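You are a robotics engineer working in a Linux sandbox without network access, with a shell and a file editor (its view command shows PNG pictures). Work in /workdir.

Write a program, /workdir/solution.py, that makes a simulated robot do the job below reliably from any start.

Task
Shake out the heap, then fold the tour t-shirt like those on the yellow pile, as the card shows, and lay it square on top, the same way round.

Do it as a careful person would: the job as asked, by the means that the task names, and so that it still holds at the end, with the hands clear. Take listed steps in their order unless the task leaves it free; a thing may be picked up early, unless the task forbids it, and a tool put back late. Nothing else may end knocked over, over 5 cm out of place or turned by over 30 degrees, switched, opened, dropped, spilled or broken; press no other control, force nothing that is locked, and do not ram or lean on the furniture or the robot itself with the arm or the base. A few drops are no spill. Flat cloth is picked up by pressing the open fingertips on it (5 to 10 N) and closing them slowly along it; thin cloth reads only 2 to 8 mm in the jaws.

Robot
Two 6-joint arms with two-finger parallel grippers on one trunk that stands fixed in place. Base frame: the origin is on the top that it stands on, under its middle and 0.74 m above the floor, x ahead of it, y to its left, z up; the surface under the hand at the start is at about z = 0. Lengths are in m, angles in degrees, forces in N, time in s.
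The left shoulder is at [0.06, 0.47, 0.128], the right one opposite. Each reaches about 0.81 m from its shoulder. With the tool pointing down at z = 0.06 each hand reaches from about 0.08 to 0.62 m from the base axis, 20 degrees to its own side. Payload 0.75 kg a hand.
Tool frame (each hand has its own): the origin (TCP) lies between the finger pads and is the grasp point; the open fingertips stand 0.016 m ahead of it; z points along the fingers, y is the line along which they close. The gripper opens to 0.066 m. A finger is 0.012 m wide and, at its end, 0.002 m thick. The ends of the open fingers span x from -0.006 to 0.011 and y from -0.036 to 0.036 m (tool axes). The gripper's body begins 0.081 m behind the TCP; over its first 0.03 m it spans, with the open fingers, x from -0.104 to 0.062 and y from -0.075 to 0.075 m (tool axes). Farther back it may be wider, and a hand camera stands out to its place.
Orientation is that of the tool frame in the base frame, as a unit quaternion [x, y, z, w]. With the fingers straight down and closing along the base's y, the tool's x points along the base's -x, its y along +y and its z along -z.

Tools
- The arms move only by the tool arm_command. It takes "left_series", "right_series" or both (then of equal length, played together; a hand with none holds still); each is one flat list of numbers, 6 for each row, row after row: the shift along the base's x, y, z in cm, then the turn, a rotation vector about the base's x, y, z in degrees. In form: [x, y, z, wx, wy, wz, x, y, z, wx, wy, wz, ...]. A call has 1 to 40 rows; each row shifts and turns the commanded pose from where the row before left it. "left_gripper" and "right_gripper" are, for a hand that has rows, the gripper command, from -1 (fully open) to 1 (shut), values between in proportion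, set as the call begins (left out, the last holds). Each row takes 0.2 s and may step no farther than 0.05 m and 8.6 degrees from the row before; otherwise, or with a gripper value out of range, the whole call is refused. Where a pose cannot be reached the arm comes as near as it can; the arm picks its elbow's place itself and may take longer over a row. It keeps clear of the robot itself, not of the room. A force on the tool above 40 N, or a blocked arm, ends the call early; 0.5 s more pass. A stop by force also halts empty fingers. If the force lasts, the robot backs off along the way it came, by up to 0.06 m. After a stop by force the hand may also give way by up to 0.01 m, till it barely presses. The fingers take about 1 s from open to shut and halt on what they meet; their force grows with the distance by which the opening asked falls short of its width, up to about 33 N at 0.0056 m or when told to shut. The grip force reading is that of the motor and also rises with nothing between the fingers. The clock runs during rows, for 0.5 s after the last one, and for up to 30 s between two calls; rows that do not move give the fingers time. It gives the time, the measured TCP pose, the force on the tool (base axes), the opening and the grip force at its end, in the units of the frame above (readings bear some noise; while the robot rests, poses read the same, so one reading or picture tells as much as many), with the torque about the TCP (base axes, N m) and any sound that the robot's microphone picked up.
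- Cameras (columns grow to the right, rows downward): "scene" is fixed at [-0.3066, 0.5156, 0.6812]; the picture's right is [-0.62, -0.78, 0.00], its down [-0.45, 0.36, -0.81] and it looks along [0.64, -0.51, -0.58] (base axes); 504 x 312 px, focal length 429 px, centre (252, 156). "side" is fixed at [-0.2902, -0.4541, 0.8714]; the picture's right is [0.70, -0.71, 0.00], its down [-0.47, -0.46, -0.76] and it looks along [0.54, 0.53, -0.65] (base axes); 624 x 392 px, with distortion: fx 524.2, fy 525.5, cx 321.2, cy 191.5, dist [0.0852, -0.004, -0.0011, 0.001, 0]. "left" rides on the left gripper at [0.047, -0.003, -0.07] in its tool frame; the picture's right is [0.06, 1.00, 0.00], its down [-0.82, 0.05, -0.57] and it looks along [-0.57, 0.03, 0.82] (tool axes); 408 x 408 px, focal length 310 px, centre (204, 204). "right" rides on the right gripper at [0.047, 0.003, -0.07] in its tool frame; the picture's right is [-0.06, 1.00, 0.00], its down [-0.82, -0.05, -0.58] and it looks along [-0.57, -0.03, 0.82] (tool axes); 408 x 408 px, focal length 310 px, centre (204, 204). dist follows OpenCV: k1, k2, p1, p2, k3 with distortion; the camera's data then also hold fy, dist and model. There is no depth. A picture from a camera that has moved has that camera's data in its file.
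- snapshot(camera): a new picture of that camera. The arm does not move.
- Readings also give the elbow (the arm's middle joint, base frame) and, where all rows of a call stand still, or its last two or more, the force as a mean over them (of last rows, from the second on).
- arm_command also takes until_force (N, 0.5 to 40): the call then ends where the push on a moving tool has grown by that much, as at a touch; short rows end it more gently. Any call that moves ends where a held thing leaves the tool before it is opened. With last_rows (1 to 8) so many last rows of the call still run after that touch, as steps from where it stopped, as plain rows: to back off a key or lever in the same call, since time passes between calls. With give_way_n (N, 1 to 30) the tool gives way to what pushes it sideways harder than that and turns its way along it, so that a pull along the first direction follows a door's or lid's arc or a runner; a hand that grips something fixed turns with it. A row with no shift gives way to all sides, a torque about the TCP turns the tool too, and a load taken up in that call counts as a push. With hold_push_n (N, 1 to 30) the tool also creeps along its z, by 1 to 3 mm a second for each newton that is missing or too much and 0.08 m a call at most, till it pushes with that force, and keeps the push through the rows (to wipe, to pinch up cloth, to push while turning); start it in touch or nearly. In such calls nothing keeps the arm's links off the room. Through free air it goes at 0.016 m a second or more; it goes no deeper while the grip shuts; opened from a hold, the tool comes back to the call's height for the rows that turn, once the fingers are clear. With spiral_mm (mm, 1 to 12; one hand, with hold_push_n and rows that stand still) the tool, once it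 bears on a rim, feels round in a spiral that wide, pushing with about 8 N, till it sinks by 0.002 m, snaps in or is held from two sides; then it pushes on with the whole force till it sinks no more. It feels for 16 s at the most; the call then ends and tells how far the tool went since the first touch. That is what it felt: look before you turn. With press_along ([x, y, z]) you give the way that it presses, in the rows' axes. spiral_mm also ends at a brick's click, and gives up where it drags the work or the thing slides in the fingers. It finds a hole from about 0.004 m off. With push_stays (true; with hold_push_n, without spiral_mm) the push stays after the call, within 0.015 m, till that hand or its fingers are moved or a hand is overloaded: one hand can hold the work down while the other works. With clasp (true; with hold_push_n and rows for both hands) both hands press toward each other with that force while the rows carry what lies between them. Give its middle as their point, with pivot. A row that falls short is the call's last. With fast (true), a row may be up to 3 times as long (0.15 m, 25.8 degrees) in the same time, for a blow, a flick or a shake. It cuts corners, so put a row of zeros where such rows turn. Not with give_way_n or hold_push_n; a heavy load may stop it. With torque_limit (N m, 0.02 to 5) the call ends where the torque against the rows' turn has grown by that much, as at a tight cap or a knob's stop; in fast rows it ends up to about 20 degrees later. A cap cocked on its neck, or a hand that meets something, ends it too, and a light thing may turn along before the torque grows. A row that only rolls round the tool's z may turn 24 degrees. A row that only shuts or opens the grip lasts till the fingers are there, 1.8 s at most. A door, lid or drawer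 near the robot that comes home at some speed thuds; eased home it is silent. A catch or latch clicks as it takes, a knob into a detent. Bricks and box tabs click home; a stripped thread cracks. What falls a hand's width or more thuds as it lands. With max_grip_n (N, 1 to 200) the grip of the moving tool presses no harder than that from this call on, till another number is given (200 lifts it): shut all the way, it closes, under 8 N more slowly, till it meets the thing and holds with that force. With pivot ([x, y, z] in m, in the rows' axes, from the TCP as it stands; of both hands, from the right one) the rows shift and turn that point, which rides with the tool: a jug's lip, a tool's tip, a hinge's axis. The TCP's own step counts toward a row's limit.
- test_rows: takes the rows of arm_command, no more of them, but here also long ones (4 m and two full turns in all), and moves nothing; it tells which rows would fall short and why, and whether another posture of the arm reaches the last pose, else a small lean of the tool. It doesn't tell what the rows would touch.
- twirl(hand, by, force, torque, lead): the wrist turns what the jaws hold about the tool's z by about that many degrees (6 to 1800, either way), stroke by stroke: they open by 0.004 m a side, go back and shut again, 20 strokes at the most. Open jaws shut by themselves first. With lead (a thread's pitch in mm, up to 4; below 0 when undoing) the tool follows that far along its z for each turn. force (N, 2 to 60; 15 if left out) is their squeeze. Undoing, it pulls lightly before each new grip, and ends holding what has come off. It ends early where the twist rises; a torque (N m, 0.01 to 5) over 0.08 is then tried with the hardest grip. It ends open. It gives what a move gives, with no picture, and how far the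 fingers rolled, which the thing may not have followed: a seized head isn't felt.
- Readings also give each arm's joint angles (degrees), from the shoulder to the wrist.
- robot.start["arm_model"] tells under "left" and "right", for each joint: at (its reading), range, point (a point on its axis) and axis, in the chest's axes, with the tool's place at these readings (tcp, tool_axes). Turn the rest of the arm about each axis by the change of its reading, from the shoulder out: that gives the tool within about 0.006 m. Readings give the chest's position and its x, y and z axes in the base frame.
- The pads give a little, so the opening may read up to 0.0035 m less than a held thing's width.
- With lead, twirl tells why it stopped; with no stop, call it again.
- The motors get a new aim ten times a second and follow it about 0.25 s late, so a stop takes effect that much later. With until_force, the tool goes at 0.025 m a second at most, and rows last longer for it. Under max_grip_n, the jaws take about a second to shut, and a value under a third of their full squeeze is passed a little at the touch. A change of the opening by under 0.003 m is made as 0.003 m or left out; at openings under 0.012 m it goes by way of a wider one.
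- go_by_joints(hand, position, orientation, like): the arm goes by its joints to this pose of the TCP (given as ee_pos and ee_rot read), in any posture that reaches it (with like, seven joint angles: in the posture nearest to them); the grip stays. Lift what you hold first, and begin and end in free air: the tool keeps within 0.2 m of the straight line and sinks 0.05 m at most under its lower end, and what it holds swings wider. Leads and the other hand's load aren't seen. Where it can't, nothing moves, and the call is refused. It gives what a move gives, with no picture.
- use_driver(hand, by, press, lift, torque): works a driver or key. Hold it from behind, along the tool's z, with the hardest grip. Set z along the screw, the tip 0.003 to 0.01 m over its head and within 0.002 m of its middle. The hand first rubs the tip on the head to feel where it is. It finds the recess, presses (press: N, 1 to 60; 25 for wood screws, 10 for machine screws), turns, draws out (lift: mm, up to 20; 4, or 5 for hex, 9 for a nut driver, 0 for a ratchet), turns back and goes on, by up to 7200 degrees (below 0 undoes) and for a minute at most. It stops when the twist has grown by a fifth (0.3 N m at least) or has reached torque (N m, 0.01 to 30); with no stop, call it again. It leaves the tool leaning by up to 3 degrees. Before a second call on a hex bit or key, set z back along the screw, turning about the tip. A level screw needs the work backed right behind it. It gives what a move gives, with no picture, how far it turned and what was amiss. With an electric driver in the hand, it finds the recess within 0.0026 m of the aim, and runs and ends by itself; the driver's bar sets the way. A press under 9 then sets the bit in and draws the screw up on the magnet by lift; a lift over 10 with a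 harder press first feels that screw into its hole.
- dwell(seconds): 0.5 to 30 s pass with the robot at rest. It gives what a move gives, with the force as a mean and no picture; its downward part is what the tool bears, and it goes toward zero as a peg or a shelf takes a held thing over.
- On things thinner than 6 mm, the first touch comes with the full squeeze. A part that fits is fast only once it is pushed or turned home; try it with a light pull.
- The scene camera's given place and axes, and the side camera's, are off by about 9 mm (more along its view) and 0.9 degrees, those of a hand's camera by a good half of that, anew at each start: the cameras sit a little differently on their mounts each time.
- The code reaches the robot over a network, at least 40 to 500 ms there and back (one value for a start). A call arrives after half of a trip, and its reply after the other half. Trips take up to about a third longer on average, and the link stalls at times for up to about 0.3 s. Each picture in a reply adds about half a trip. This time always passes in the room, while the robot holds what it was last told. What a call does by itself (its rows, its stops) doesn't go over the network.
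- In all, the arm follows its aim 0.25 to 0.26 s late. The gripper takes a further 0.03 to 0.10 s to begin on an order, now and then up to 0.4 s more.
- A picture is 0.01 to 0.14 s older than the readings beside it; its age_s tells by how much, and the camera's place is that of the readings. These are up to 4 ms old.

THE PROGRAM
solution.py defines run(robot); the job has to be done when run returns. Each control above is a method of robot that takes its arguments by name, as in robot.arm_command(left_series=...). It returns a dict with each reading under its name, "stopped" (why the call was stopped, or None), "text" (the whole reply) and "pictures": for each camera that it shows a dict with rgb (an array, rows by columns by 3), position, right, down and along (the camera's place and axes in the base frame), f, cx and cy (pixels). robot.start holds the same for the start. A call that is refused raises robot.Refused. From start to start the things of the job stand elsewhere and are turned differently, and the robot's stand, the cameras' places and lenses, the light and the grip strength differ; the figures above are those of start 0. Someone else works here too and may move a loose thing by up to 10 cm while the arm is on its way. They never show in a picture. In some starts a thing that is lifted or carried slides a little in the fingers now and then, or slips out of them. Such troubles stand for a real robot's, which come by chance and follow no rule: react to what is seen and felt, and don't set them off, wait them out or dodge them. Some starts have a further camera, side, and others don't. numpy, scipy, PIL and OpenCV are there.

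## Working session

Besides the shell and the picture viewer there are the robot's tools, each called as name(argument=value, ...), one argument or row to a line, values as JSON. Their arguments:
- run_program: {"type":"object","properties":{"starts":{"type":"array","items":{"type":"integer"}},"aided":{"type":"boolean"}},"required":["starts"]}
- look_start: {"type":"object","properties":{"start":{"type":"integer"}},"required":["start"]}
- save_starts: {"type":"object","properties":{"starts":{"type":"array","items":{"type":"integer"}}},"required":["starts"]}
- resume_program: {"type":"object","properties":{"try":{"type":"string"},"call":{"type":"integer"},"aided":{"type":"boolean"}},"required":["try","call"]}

Start 0 reads:
time_s: 0.0
left_ee_pos: [0.2608, 0.3279, 0.3431]
left_ee_rot: [0.001, 1.0, 0.005, -0.006]
left_force: [-0.1, -1.0, -0.4]
left_moment: [0.04, -0.04, 0.0]
left_width: 0.066
left_gripper_force: 0.1
left_joint angles: [35.3, -16.8, 0.0, 85.3, 0.0, 112.5, 35.1]
left_elbow: [0.0361, 0.4871, 0.4319]
right_ee_pos: [0.3949, -0.47, 0.2021]
right_ee_rot: [-0.002, 1.0, 0.0, -0.01]
right_force: [0.2, 0.4, -0.1]
right_moment: [0.0, 0.02, -0.03]
right_width: 0.066
right_gripper_force: 0.0
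right_joint angles: [0.0, -3.7, 0.0, 99.3, 0.0, 85.5, -0.3]
right_elbow: [0.1001, -0.47, 0.4311]
chest position: [-0.0001, -0.0001, 0.128]
chest axes: [[1.0, 0.0, 0.0], [0.0, 1.0, 0.0], [0.0, 0.0, 1.0]]
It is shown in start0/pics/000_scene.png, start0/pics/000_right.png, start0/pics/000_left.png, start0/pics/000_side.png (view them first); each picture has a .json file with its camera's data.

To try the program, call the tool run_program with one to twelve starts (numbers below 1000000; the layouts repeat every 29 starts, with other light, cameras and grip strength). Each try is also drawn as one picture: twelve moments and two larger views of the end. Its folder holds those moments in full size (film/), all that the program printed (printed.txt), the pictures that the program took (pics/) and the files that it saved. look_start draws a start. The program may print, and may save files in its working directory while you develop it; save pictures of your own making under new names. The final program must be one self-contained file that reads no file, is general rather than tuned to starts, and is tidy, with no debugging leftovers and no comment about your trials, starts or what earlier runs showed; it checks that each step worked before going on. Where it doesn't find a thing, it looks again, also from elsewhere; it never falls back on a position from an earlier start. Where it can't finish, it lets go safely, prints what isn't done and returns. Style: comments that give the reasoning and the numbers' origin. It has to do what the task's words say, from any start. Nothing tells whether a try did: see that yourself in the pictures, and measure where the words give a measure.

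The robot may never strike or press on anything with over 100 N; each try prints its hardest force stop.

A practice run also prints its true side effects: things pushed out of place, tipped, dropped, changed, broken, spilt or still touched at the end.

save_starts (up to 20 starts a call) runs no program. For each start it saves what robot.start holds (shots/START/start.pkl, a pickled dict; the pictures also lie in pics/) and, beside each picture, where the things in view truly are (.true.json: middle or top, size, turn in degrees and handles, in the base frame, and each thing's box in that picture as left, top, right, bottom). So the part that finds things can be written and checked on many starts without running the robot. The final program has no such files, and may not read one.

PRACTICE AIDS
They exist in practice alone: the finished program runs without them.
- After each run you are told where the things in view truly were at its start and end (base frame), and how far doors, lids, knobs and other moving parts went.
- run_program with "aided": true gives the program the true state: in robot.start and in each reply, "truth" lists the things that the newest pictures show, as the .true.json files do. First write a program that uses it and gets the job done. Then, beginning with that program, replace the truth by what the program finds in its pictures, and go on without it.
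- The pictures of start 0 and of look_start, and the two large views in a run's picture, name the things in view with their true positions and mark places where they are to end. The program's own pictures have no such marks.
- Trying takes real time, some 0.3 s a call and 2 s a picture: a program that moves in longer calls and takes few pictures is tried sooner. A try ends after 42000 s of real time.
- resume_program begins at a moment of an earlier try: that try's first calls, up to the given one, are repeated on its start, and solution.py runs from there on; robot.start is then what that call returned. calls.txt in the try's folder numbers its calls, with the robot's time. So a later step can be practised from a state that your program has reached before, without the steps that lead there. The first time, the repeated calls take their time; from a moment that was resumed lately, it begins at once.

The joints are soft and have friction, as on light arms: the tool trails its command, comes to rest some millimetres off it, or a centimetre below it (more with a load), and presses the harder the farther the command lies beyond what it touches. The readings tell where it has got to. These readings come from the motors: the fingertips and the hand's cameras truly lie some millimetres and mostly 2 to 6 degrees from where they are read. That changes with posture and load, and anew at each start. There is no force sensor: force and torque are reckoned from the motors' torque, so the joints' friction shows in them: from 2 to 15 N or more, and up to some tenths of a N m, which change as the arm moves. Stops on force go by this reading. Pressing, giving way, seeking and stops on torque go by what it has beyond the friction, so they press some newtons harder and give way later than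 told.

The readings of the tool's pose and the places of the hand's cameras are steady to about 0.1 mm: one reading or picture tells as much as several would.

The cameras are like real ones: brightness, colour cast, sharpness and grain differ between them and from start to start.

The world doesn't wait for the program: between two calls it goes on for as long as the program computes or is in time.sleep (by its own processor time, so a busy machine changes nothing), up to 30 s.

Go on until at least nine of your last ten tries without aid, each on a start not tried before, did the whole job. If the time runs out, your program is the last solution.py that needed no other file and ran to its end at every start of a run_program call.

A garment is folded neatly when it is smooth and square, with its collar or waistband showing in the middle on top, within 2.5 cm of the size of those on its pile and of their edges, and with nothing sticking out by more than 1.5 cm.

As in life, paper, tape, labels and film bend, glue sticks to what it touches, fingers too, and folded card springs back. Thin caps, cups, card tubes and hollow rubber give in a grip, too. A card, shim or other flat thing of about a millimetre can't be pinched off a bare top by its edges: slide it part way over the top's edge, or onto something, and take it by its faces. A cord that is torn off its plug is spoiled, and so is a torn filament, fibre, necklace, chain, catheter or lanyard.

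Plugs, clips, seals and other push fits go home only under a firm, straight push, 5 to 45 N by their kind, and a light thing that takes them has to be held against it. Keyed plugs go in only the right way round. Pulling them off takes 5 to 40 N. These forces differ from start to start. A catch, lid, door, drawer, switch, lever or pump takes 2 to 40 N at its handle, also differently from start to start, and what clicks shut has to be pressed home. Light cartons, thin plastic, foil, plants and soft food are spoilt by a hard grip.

```bash
cd /workdir; ls -laR . | head -50; cat start0/pics/*.json; nproc; free -g; python3 -V; pip list 2>/dev/null
```

```text
.:
total 16
drwxr-xr-x  4 agent agent 4096 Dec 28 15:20 .
drwxr-xr-x 22 root  root  4096 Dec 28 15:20 ..
drwxr-xr-x  2 agent agent 4096 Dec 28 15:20 pics
drwxr-xr-x  3 agent agent 4096 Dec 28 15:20 start0

./pics:
total 8
drwxr-xr-x 2 agent agent 4096 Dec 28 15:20 .
drwxr-xr-x 4 agent agent 4096 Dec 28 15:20 ..

./start0:
total 12
drwxr-xr-x 3 agent agent 4096 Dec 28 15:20 .
drwxr-xr-x 4 agent agent 4096 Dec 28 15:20 ..
drwxr-xr-x 2 agent agent 4096 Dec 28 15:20 pics

./start0/pics:
total 1044
drwxr-xr-x 2 agent agent   4096 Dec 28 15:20 .
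drwxr-xr-x 3 agent agent   4096 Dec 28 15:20 ..
-rw-r--r-- 1 agent agent    196 Jan  1  1970 000_left.json
-rw-r--r-- 1 agent agent 244256 Jan  1  1970 000_left.png
-rw-r--r-- 1 agent agent    201 Jan  1  1970 000_right.json
-rw-r--r-- 1 agent agent 171940 Jan  1  1970 000_right.png
-rw-r--r-- 1 agent agent    199 Jan  1  1970 000_scene.json
-rw-r--r-- 1 agent agent 245936 Jan  1  1970 000_scene.png
-rw-r--r-- 1 agent agent    277 Jan  1  1970 000_side.json
-rw-r--r-- 1 agent agent 374383 Jan  1  1970 000_side.png
{"position": [0.2143, 0.325, 0.4136], "right": [-0.0599, 0.9982, 0.0103], "down": [0.8236, 0.0436, 0.5655], "along": [0.564, 0.0423, -0.8247], "f": 310.5, "cx": 204.0, "cy": 204.0, "age_s": 0.028}{"position": [0.3494, -0.4676, 0.2733], "right": [0.0537, 0.9986, -0.0004], "down": [0.8276, -0.0443, 0.5597], "along": [0.5588, -0.0304, -0.8287], "f": 310.5, "cx": 204.0, "cy": 204.0, "age_s": 0.046}{"position": [-0.3066, 0.5156, 0.6812], "right": [-0.6232, -0.7821, 0.0], "down": [-0.4535, 0.3614, -0.8147], "along": [0.6371, -0.5077, -0.5799], "f": 428.6, "cx": 252.0, "cy": 156.0, "age_s": 0.05}{"position": [-0.2902, -0.4541, 0.8714], "right": [0.6996, -0.7146, 0.0], "down": [-0.4654, -0.4556, -0.7588], "along": [0.5422, 0.5309, -0.6513], "f": 524.2, "cx": 321.2, "cy": 191.5, "fy": 525.5, "dist": [0.0852, -0.004, -0.0011, 0.001, 0], "model": "radial", "age_s": 0.082}2
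               total        used        free      shared  buff/cache   available
Mem:               3           0           3           0           0           3
Swap:              0           0           0
Python 3.13.15
```

View /workdir/start0/pics/000_scene.png

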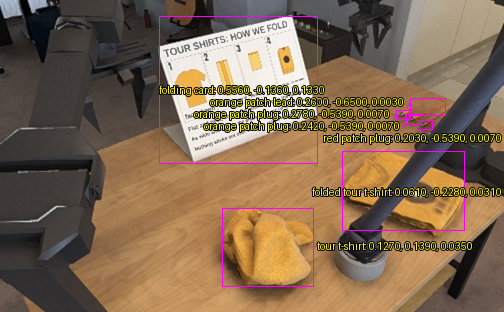

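View /workdir/start0/pics/000_side.png

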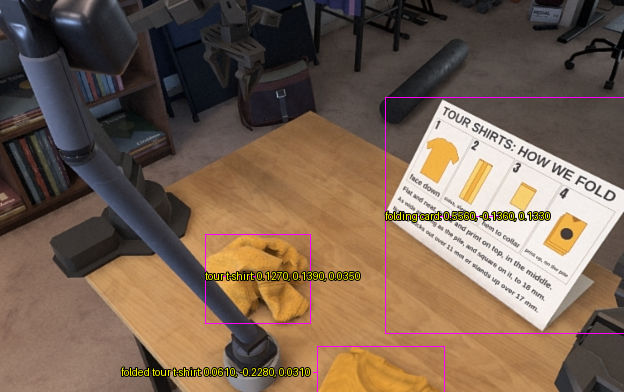

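View /workdir/start0/pics/000_left.png

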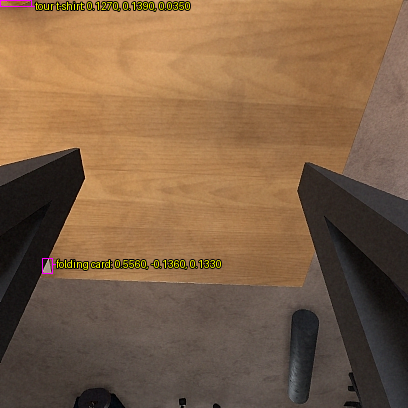

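View /workdir/start0/pics/000_right.png

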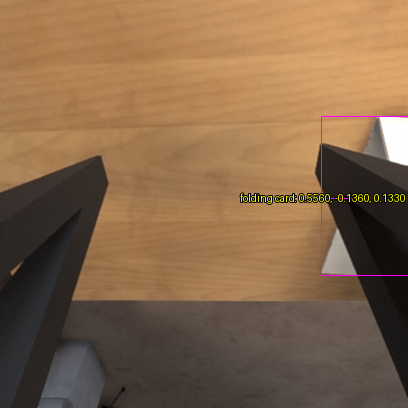

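save_starts(
  starts=[0,1,2,3,4,5,6,7,8,9,10,11,12,13,14,15,16,17,18,19],
)

```text
shots/0: start.pkl, pics/000_scene.true.json, pics/000_right.true.json, pics/000_left.true.json, pics/000_side.true.json
shots/1: start.pkl, pics/000_scene.true.json, pics/000_right.true.json, pics/000_left.true.json, pics/000_side.true.json
shots/2: start.pkl, pics/000_scene.true.json, pics/000_right.true.json, pics/000_left.true.json, pics/000_side.true.json
shots/3: start.pkl, pics/000_scene.true.json, pics/000_right.true.json, pics/000_left.true.json, pics/000_side.true.json
shots/4: start.pkl, pics/000_scene.true.json, pics/000_right.true.json, pics/000_left.true.json, pics/000_side.true.json
shots/5: start.pkl, pics/000_scene.true.json, pics/000_right.true.json, pics/000_left.true.json, pics/000_side.true.json
shots/6: start.pkl, pics/000_scene.true.json, pics/000_right.true.json, pics/000_left.true.json, pics/000_side.true.json
shots/7: start.pkl, pics/000_scene.true.json, pics/000_right.true.json, pics/000_left.true.json, pics/000_side.true.json
shots/8: start.pkl, pics/000_scene.true.json, pics/000_right.true.json, pics/000_left.true.json, pics/000_side.true.json
shots/9: start.pkl, pics/000_scene.true.json, pics/000_right.true.json, pics/000_left.true.json, pics/000_side.true.json
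shots/10: start.pkl, pics/000_scene.true.json, pics/000_right.true.json, pics/000_left.true.json, pics/000_side.true.json
shots/11: start.pkl, pics/000_scene.true.json, pics/000_right.true.json, pics/000_left.true.json, pics/000_side.true.json
shots/12: start.pkl, pics/000_scene.true.json, pics/000_right.true.json, pics/000_left.true.json, pics/000_side.true.json
shots/13: start.pkl, pics/000_scene.true.json, pics/000_right.true.json, pics/000_left.true.json, pics/000_side.true.json
shots/14: start.pkl, pics/000_scene.true.json, pics/000_right.true.json, pics/000_left.true.json, pics/000_side.true.json
shots/15: start.pkl, pics/000_scene.true.json, pics/000_right.true.json, pics/000_left.true.json, pics/000_side.true.json
shots/16: start.pkl, pics/000_scene.true.json, pics/000_right.true.json, pics/000_left.true.json, pics/000_side.true.json
shots/17: start.pkl, pics/000_scene.true.json, pics/000_right.true.json, pics/000_left.true.json, pics/000_side.true.json
shots/18: start.pkl, pics/000_scene.true.json, pics/000_right.true.json, pics/000_left.true.json, pics/000_side.true.json
shots/19: start.pkl, pics/000_scene.true.json, pics/000_right.true.json, pics/000_left.true.json, pics/000_side.true.json
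```

```bash
cd /workdir; ls -R shots | head -40; python3 -c "import cv2, scipy, numpy, PIL; print(cv2.__version__, scipy.__version__, numpy.__version__)"; python3 -c "help('modules')" 2>/dev/null | head -100; which gcc g++ cc clang
```

```text
shots:
0
1
10
11
12
13
14
15
16
17
18
19
2
3
4
5
6
7
8
9

shots/0:
pics
start.pkl

shots/0/pics:
000_left.json
000_left.png
000_left.true.json
000_right.json
000_right.png
000_right.true.json
000_scene.json
000_scene.png
000_scene.true.json
000_side.json
000_side.png
000_side.true.json

4.12.0 1.16.1 2.3.5

Please wait a moment while I gather a list of all available modules...

OpenGL              _stat               fcntl               readline
PIL                 _statistics         filecmp             reprlib
__future__          _string             fileinput           resource
__hello__           _strptime           fnmatch             rlcompleter
__phello__          _struct             fractions           robot_link
_abc                _suggestions        fsspec              runpy
_aix_support        _symtable           ftplib              sched
_android_support    _sysconfig          functools           scipy
_apple_support      _sysconfigdata__linux_x86_64-linux-gnu gc                  secrets
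_ast                _testbuffer         genericpath         select
_asyncio            _testcapi           getopt              selectors
_bisect             _testclinic         getpass             shelve
_blake2             _testclinic_limited gettext             shlex
_bz2                _testexternalinspection glfw                shutil
_codecs             _testimportmultiple glob                signal
_codecs_cn          _testinternalcapi   graphlib            site
_codecs_hk          _testlimitedcapi    grp                 smtplib
_codecs_iso2022     _testmultiphase     gzip                socket
_codecs_jp          _testsinglephase    hashlib             socketserver
_codecs_kr          _thread             heapq               sqlite3
_codecs_tw          _threading_local    hmac                sre_compile
_collections        _tokenize           html                sre_constants
_collections_abc    _tracemalloc        http                sre_parse
_colorize           _typing             idlelib             ssl
_compat_pickle      _uuid               imaplib             stat
_compression        _warnings           importlib           statistics
_contextvars        _weakref            importlib_resources string
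_csv                _weakrefset         inspect             stringprep
_ctypes             _xxtestfuzz         io                  struct
_ctypes_test        _zoneinfo           ipaddress           subprocess
_curses             abc                 itertools           symtable
_curses_panel       absl                json                sys
_datetime           antigravity         keyword             sysconfig
_dbm                argparse            linecache           syslog
_decimal            array               locale              tabnanny
_elementtree        ast                 logging             tarfile
_functools          asyncio             lzma                tempfile
_gdbm               atexit              mailbox             termios
_hashlib            base64              marshal             test
_heapq              bdb                 math                textwrap
_imp                binascii            mimetypes           this
_interpchannels     bisect              mmap                threading
_interpqueues       builtins            modulefinder        time
_interpreters       bz2                 mujoco              timeit
_io                 cProfile            multiprocessing     tkinter
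_ios_support        calendar            netrc               token
_json               cmath               ntpath              tokenize
_locale             cmd                 nturl2path          tomllib
_lsprof             code                numbers             trace
_lzma               codecs              numpy               traceback
_markupbase         codeop              opcode              tracemalloc
_md5                collections         operator            tty
_multibytecodec     colorsys            optparse            turtle
_multiprocessing    compileall          os                  turtledemo
_opcode             concurrent          pathlib             types
_opcode_metadata    configparser        pdb                 typing
_operator           contextlib          pickle              typing_extensions
_osx_support        contextvars         pickletools         unicodedata
_pickle             copy                pkgutil             unittest
_posixshmem         copyreg             platform            urllib
_posixsubprocess    csv                 plistlib            uuid
_py_abc             ctypes              poplib              venv
_pydatetime         curses              posix               warnings
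_pydecimal          cv2                 posixpath           wave
_pyio               dataclasses         pprint              weakref
_pylong             datetime            profile             webbrowser
_pyrepl             dbm                 pstats              wsgiref
_queue              decimal             pty                 xml
_random             difflib             pwd                 xmlrpc
_sha1               dis                 py_compile          xxlimited
_sha2               doctest             pyclbr              xxlimited_35
_sha3               email               pydoc               xxsubtype
_signal             encodings           pydoc_data          zipapp
_sitebuiltins       ensurepip           pyexpat             zipfile
_socket             enum                queue               zipimport
_sqlite3            errno               quopri              zipp
_sre                etils               random              zlib
_ssl                faulthandler        re                  zoneinfo

Enter any module name to get more help.  Or, type "modules spam" to search
for modules whose name or summary contain the string "spam".
which: no gcc in (/usr/local/sbin:/usr/local/bin:/usr/sbin:/usr/bin:/sbin:/bin)
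which: no g++ in (/usr/local/sbin:/usr/local/bin:/usr/sbin:/usr/bin:/sbin:/bin)
which: no cc in (/usr/local/sbin:/usr/local/bin:/usr/sbin:/usr/bin:/sbin:/bin)
which: no clang in (/usr/local/sbin:/usr/local/bin:/usr/sbin:/usr/bin:/sbin:/bin)
```

save_starts(
  starts=[20,21,22,23,24,25,26,27,28],
)

```text
shots/20: start.pkl, pics/000_scene.true.json, pics/000_right.true.json, pics/000_left.true.json, pics/000_side.true.json
shots/21: start.pkl, pics/000_scene.true.json, pics/000_right.true.json, pics/000_left.true.json, pics/000_side.true.json
shots/22: start.pkl, pics/000_scene.true.json, pics/000_right.true.json, pics/000_left.true.json, pics/000_side.true.json
shots/23: start.pkl, pics/000_scene.true.json, pics/000_right.true.json, pics/000_left.true.json, pics/000_side.true.json
shots/24: start.pkl, pics/000_scene.true.json, pics/000_right.true.json, pics/000_left.true.json, pics/000_side.true.json
shots/25: start.pkl, pics/000_scene.true.json, pics/000_right.true.json, pics/000_left.true.json, pics/000_side.true.json
shots/26: start.pkl, pics/000_scene.true.json, pics/000_right.true.json, pics/000_left.true.json, pics/000_side.true.json
shots/27: start.pkl, pics/000_scene.true.json, pics/000_right.true.json, pics/000_left.true.json, pics/000_side.true.json
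shots/28: start.pkl, pics/000_scene.true.json, pics/000_right.true.json, pics/000_left.true.json, pics/000_side.true.json
```

```bash
cd /workdir; cat shots/0/pics/000_scene.true.json; echo; cat shots/0/pics/000_side.true.json; echo; python3 -c "
import pickle, numpy as np
np.set_printoptions(threshold=20)
d=pickle.load(open('shots/0/start.pkl','rb'))
for k,v in d.items():
    if k=='pictures':
        for c,p in v.items(): print(c,{a:(b if a!='rgb' else b.shape) for a,b in p.items()})
    else: print(k,':',v)
"
```

```text
{"time_s": 0.0, "things": [{"name": "tour t-shirt", "centre": [0.127, 0.139, 0.035], "corners": [[0.241, 0.109, 0.003], [0.075, 0.224, 0.061], [0.03, 0.14, 0.034], [0.144, 0.016, 0.005]], "top_z": 0.104, "own_corners": [[0.102, 0.199, 0.001], [0.149, 0.148, 0.001], [0.115, 0.033, 0.002], [0.087, 0.115, 0.001]], "lies_open": 0.17, "neck": [0.106, 0.124, 0.078], "box": [222, 208, 313, 286]}, {"name": "orange patch plug", "centre": [0.278, -0.539, 0.007], "size": [0.014, 0.014, 0.068], "yaw": 11.0, "tilt": 90, "foot_top_z": [0.0, 0.014], "box": [396, 110, 410, 119]}, {"name": "orange patch plug", "centre": [0.242, -0.539, 0.007], "size": [0.014, 0.014, 0.068], "yaw": 172.0, "tilt": 90, "foot_top_z": [0.0, 0.014], "box": [406, 114, 421, 124]}, {"name": "red patch plug", "centre": [0.203, -0.539, 0.007], "size": [0.014, 0.014, 0.068], "yaw": 8.0, "tilt": 90, "foot_top_z": [0.0, 0.014], "box": [417, 120, 432, 129]}, {"name": "orange patch lead", "centre": [0.26, -0.65, 0.003], "corners": [[0.276, -0.712, 0.002], [0.278, -0.571, 0.007], [0.242, -0.571, 0.007], [0.244, -0.712, 0.002]], "top_z": 0.007, "box": [410, 98, 445, 115]}, {"name": "folding card", "centre": [0.556, -0.136, 0.133], "size": [0.42, 0.193, 0.265], "yaw": -95.0, "tilt": 0, "foot_top_z": [0.0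, 0.265], "box": [159, 16, 317, 163]}, {"name": "folded tour t-shirt", "centre": [0.061, -0.228, 0.031], "size": [0.215, 0.244, 0.021], "yaw": -74.0, "tilt": 0, "foot_top_z": [0.021, 0.041], "box": [342, 151, 464, 230]}]}
{"time_s": 0.0, "things": [{"name": "tour t-shirt", "centre": [0.127, 0.139, 0.035], "corners": [[0.241, 0.109, 0.003], [0.075, 0.224, 0.061], [0.03, 0.14, 0.034], [0.144, 0.016, 0.005]], "top_z": 0.104, "own_corners": [[0.102, 0.199, 0.001], [0.149, 0.148, 0.001], [0.115, 0.033, 0.002], [0.087, 0.115, 0.001]], "lies_open": 0.17, "neck": [0.106, 0.124, 0.078], "box": [205, 234, 310, 323]}, {"name": "orange patch plug", "centre": [0.278, -0.539, 0.007], "size": [0.014, 0.014, 0.068], "yaw": 11.0, "tilt": 90, "foot_top_z": [0.0, 0.014]}, {"name": "orange patch plug", "centre": [0.242, -0.539, 0.007], "size": [0.014, 0.014, 0.068], "yaw": 172.0, "tilt": 90, "foot_top_z": [0.0, 0.014]}, {"name": "red patch plug", "centre": [0.203, -0.539, 0.007], "size": [0.014, 0.014, 0.068], "yaw": 8.0, "tilt": 90, "foot_top_z": [0.0, 0.014]}, {"name": "orange patch lead", "centre": [0.26, -0.65, 0.003], "corners": [[0.276, -0.712, 0.002], [0.278, -0.571, 0.007], [0.242, -0.571, 0.007], [0.244, -0.712, 0.002]], "top_z": 0.007}, {"name": "folding card", "centre": [0.556, -0.136, 0.133], "size": [0.42, 0.193, 0.265], "yaw": -95.0, "tilt": 0, "foot_top_z": [0.0, 0.265], "box": [385, 97, 636, 333]}, {"name": "folded tour t-shirt", "centre": [0.061, -0.228, 0.031], "size": [0.215, 0.244, 0.021], "yaw": -74.0, "tilt": 0, "foot_top_z": [0.021, 0.041], "box": [317, 346, 444, 394]}]}
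stopped : None
text : time_s: 0.0
left_ee_pos: [0.2608, 0.3279, 0.3431]
left_ee_rot: [0.001, 1.0, 0.005, -0.006]
left_force: [-0.1, -1.0, -0.4]
left_moment: [0.04, -0.04, 0.0]
left_width: 0.066
left_gripper_force: 0.1
left_joint angles: [35.3, -16.8, 0.0, 85.3, 0.0, 112.5, 35.1]
left_elbow: [0.0361, 0.4871, 0.4319]
right_ee_pos: [0.3949, -0.47, 0.2021]
right_ee_rot: [-0.002, 1.0, 0.0, -0.01]
right_force: [0.2, 0.4, -0.1]
right_moment: [0.0, 0.02, -0.03]
right_width: 0.066
right_gripper_force: 0.0
right_joint angles: [0.0, -3.7, 0.0, 99.3, 0.0, 85.5, -0.3]
right_elbow: [0.1001, -0.47, 0.4311]
chest position: [-0.0001, -0.0001, 0.128]
chest axes: [[1.0, 0.0, 0.0], [0.0, 1.0, 0.0], [0.0, 0.0, 1.0]]
time_s : 0.0
left_ee_pos : [0.2608, 0.3279, 0.3431]
left_ee_rot : [0.001, 1.0, 0.005, -0.006]
left_force : [-0.1, -1.0, -0.4]
left_moment : [0.04, -0.04, 0.0]
left_width : 0.066
left_gripper_force : 0.1
left_joint angles : [35.3, -16.8, 0.0, 85.3, 0.0, 112.5, 35.1]
left_elbow : [0.0361, 0.4871, 0.4319]
right_ee_pos : [0.3949, -0.47, 0.2021]
right_ee_rot : [-0.002, 1.0, 0.0, -0.01]
right_force : [0.2, 0.4, -0.1]
right_moment : [0.0, 0.02, -0.03]
right_width : 0.066
right_gripper_force : 0.0
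right_joint angles : [0.0, -3.7, 0.0, 99.3, 0.0, 85.5, -0.3]
right_elbow : [0.1001, -0.47, 0.4311]
chest position : [-0.0001, -0.0001, 0.128]
chest axes : [[1.0, 0.0, 0.0], [0.0, 1.0, 0.0], [0.0, 0.0, 1.0]]
scene {'position': array([-0.3066,  0.5156,  0.6812]), 'right': array([-0.6232, -0.7821,  0.    ]), 'down': array([-0.4535,  0.3614, -0.8147]), 'along': array([ 0.6371, -0.5077, -0.5799]), 'f': 428.6, 'cx': 252.0, 'cy': 156.0, 'age_s': 0.05, 'rgb': (312, 504, 3)}
right {'position': array([ 0.3494, -0.4676,  0.2733]), 'right': array([ 5.370e-02,  9.986e-01, -4.000e-04]), 'down': array([ 0.8276, -0.0443,  0.5597]), 'along': array([ 0.5588, -0.0304, -0.8287]), 'f': 310.5, 'cx': 204.0, 'cy': 204.0, 'age_s': 0.046, 'rgb': (408, 408, 3)}
left {'position': array([0.2143, 0.325 , 0.4136]), 'right': array([-0.0599,  0.9982,  0.0103]), 'down': array([0.8236, 0.0436, 0.5655]), 'along': array([ 0.564 ,  0.0423, -0.8247]), 'f': 310.5, 'cx': 204.0, 'cy': 204.0, 'age_s': 0.028, 'rgb': (408, 408, 3)}
side {'position': array([-0.2902, -0.4541,  0.8714]), 'right': array([ 0.6996, -0.7146,  0.    ]), 'down': array([-0.4654, -0.4556, -0.7588]), 'along': array([ 0.5422,  0.5309, -0.6513]), 'f': 524.2, 'cx': 321.2, 'cy': 191.5, 'fy': 525.5, 'dist': array([ 0.0852, -0.004 , -0.0011,  0.001 ,  0.    ]), 'model': 'radial', 'age_s': 0.082, 'rgb': (392, 624, 3)}
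arm_model : {'left': {'at': [35.3, -16.83, 0.01, 85.27, -0.02, 112.48, 35.12], 'range': [[-175.0, 175.0], [-104.0, 70.0], [0.0, 0.0], [2.0, 178.0], [-175.0, 175.0], [-105.0, 126.0], [-175.0, 175.0]], 'point': [[0.06, 0.47, -0.048], [0.06, 0.47, 0.0], [0.06, 0.47, 0.0], [0.0356, 0.4872, 0.3044], [0.1875, 0.3798, 0.3779], [0.2634, 0.326, 0.4146], [0.262, 0.327, 0.3099]], 'axis': [[0.0, 0.0, -1.0], [0.5779, 0.8161, 0.0], [0.0, 0.0, 0.0], [0.5779, 0.8161, 0.0], [-0.7591, 0.5375, -0.3674], [0.5778, 0.8162, 0.0003], [0.0131, -0.0096, 0.9999]], 'slides': [False, False, False, False, False, False, False], 'tcp': [0.2608, 0.3279, 0.2149], 'tool_axes': [[-0.9999, 0.0021, 0.0123], [0.0022, 1.0, 0.0096], [-0.0123, 0.0096, -0.9999]]}, 'right': {'at': [0.02, -3.69, 0.0, 99.32, 0.04, 85.5, -0.28], 'range': [[-175.0, 175.0], [-104.0, 70.0], [0.0, 0.0], [2.0, 178.0], [-175.0, 175.0], [-105.0, 126.0], [-175.0, 175.0]], 'point': [[0.06, -0.47, -0.048], [0.06, -0.47, 0.0], [0.06, -0.47, 0.0], [0.1001, -0.47, 0.3032], [0.2991, -0.4699, 0.2836], [0.3987, -0.4699, 0.2738], [0.3966, -0.4698, 0.1691]], 'axis': [[0.0, 0.0, 1.0], [-0.0003, 1.0, 0.0], [0.0, 0.0, 0.0], [-0.0003, 1.0, 0.0], [0.9952, 0.0003, -0.098], [-0.0002, 1.0, 0.0006], [-0.0196, 0.0006, -0.9998]], 'slides': [False, False, False, False, False, False, False], 'tcp': [0.3948, -0.4698, 0.0741], 'tool_axes': [[-0.9998, -0.0043, 0.0188], [-0.0043, 1.0, 0.0007], [-0.0188, 0.0006, -0.9998]]}}
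```

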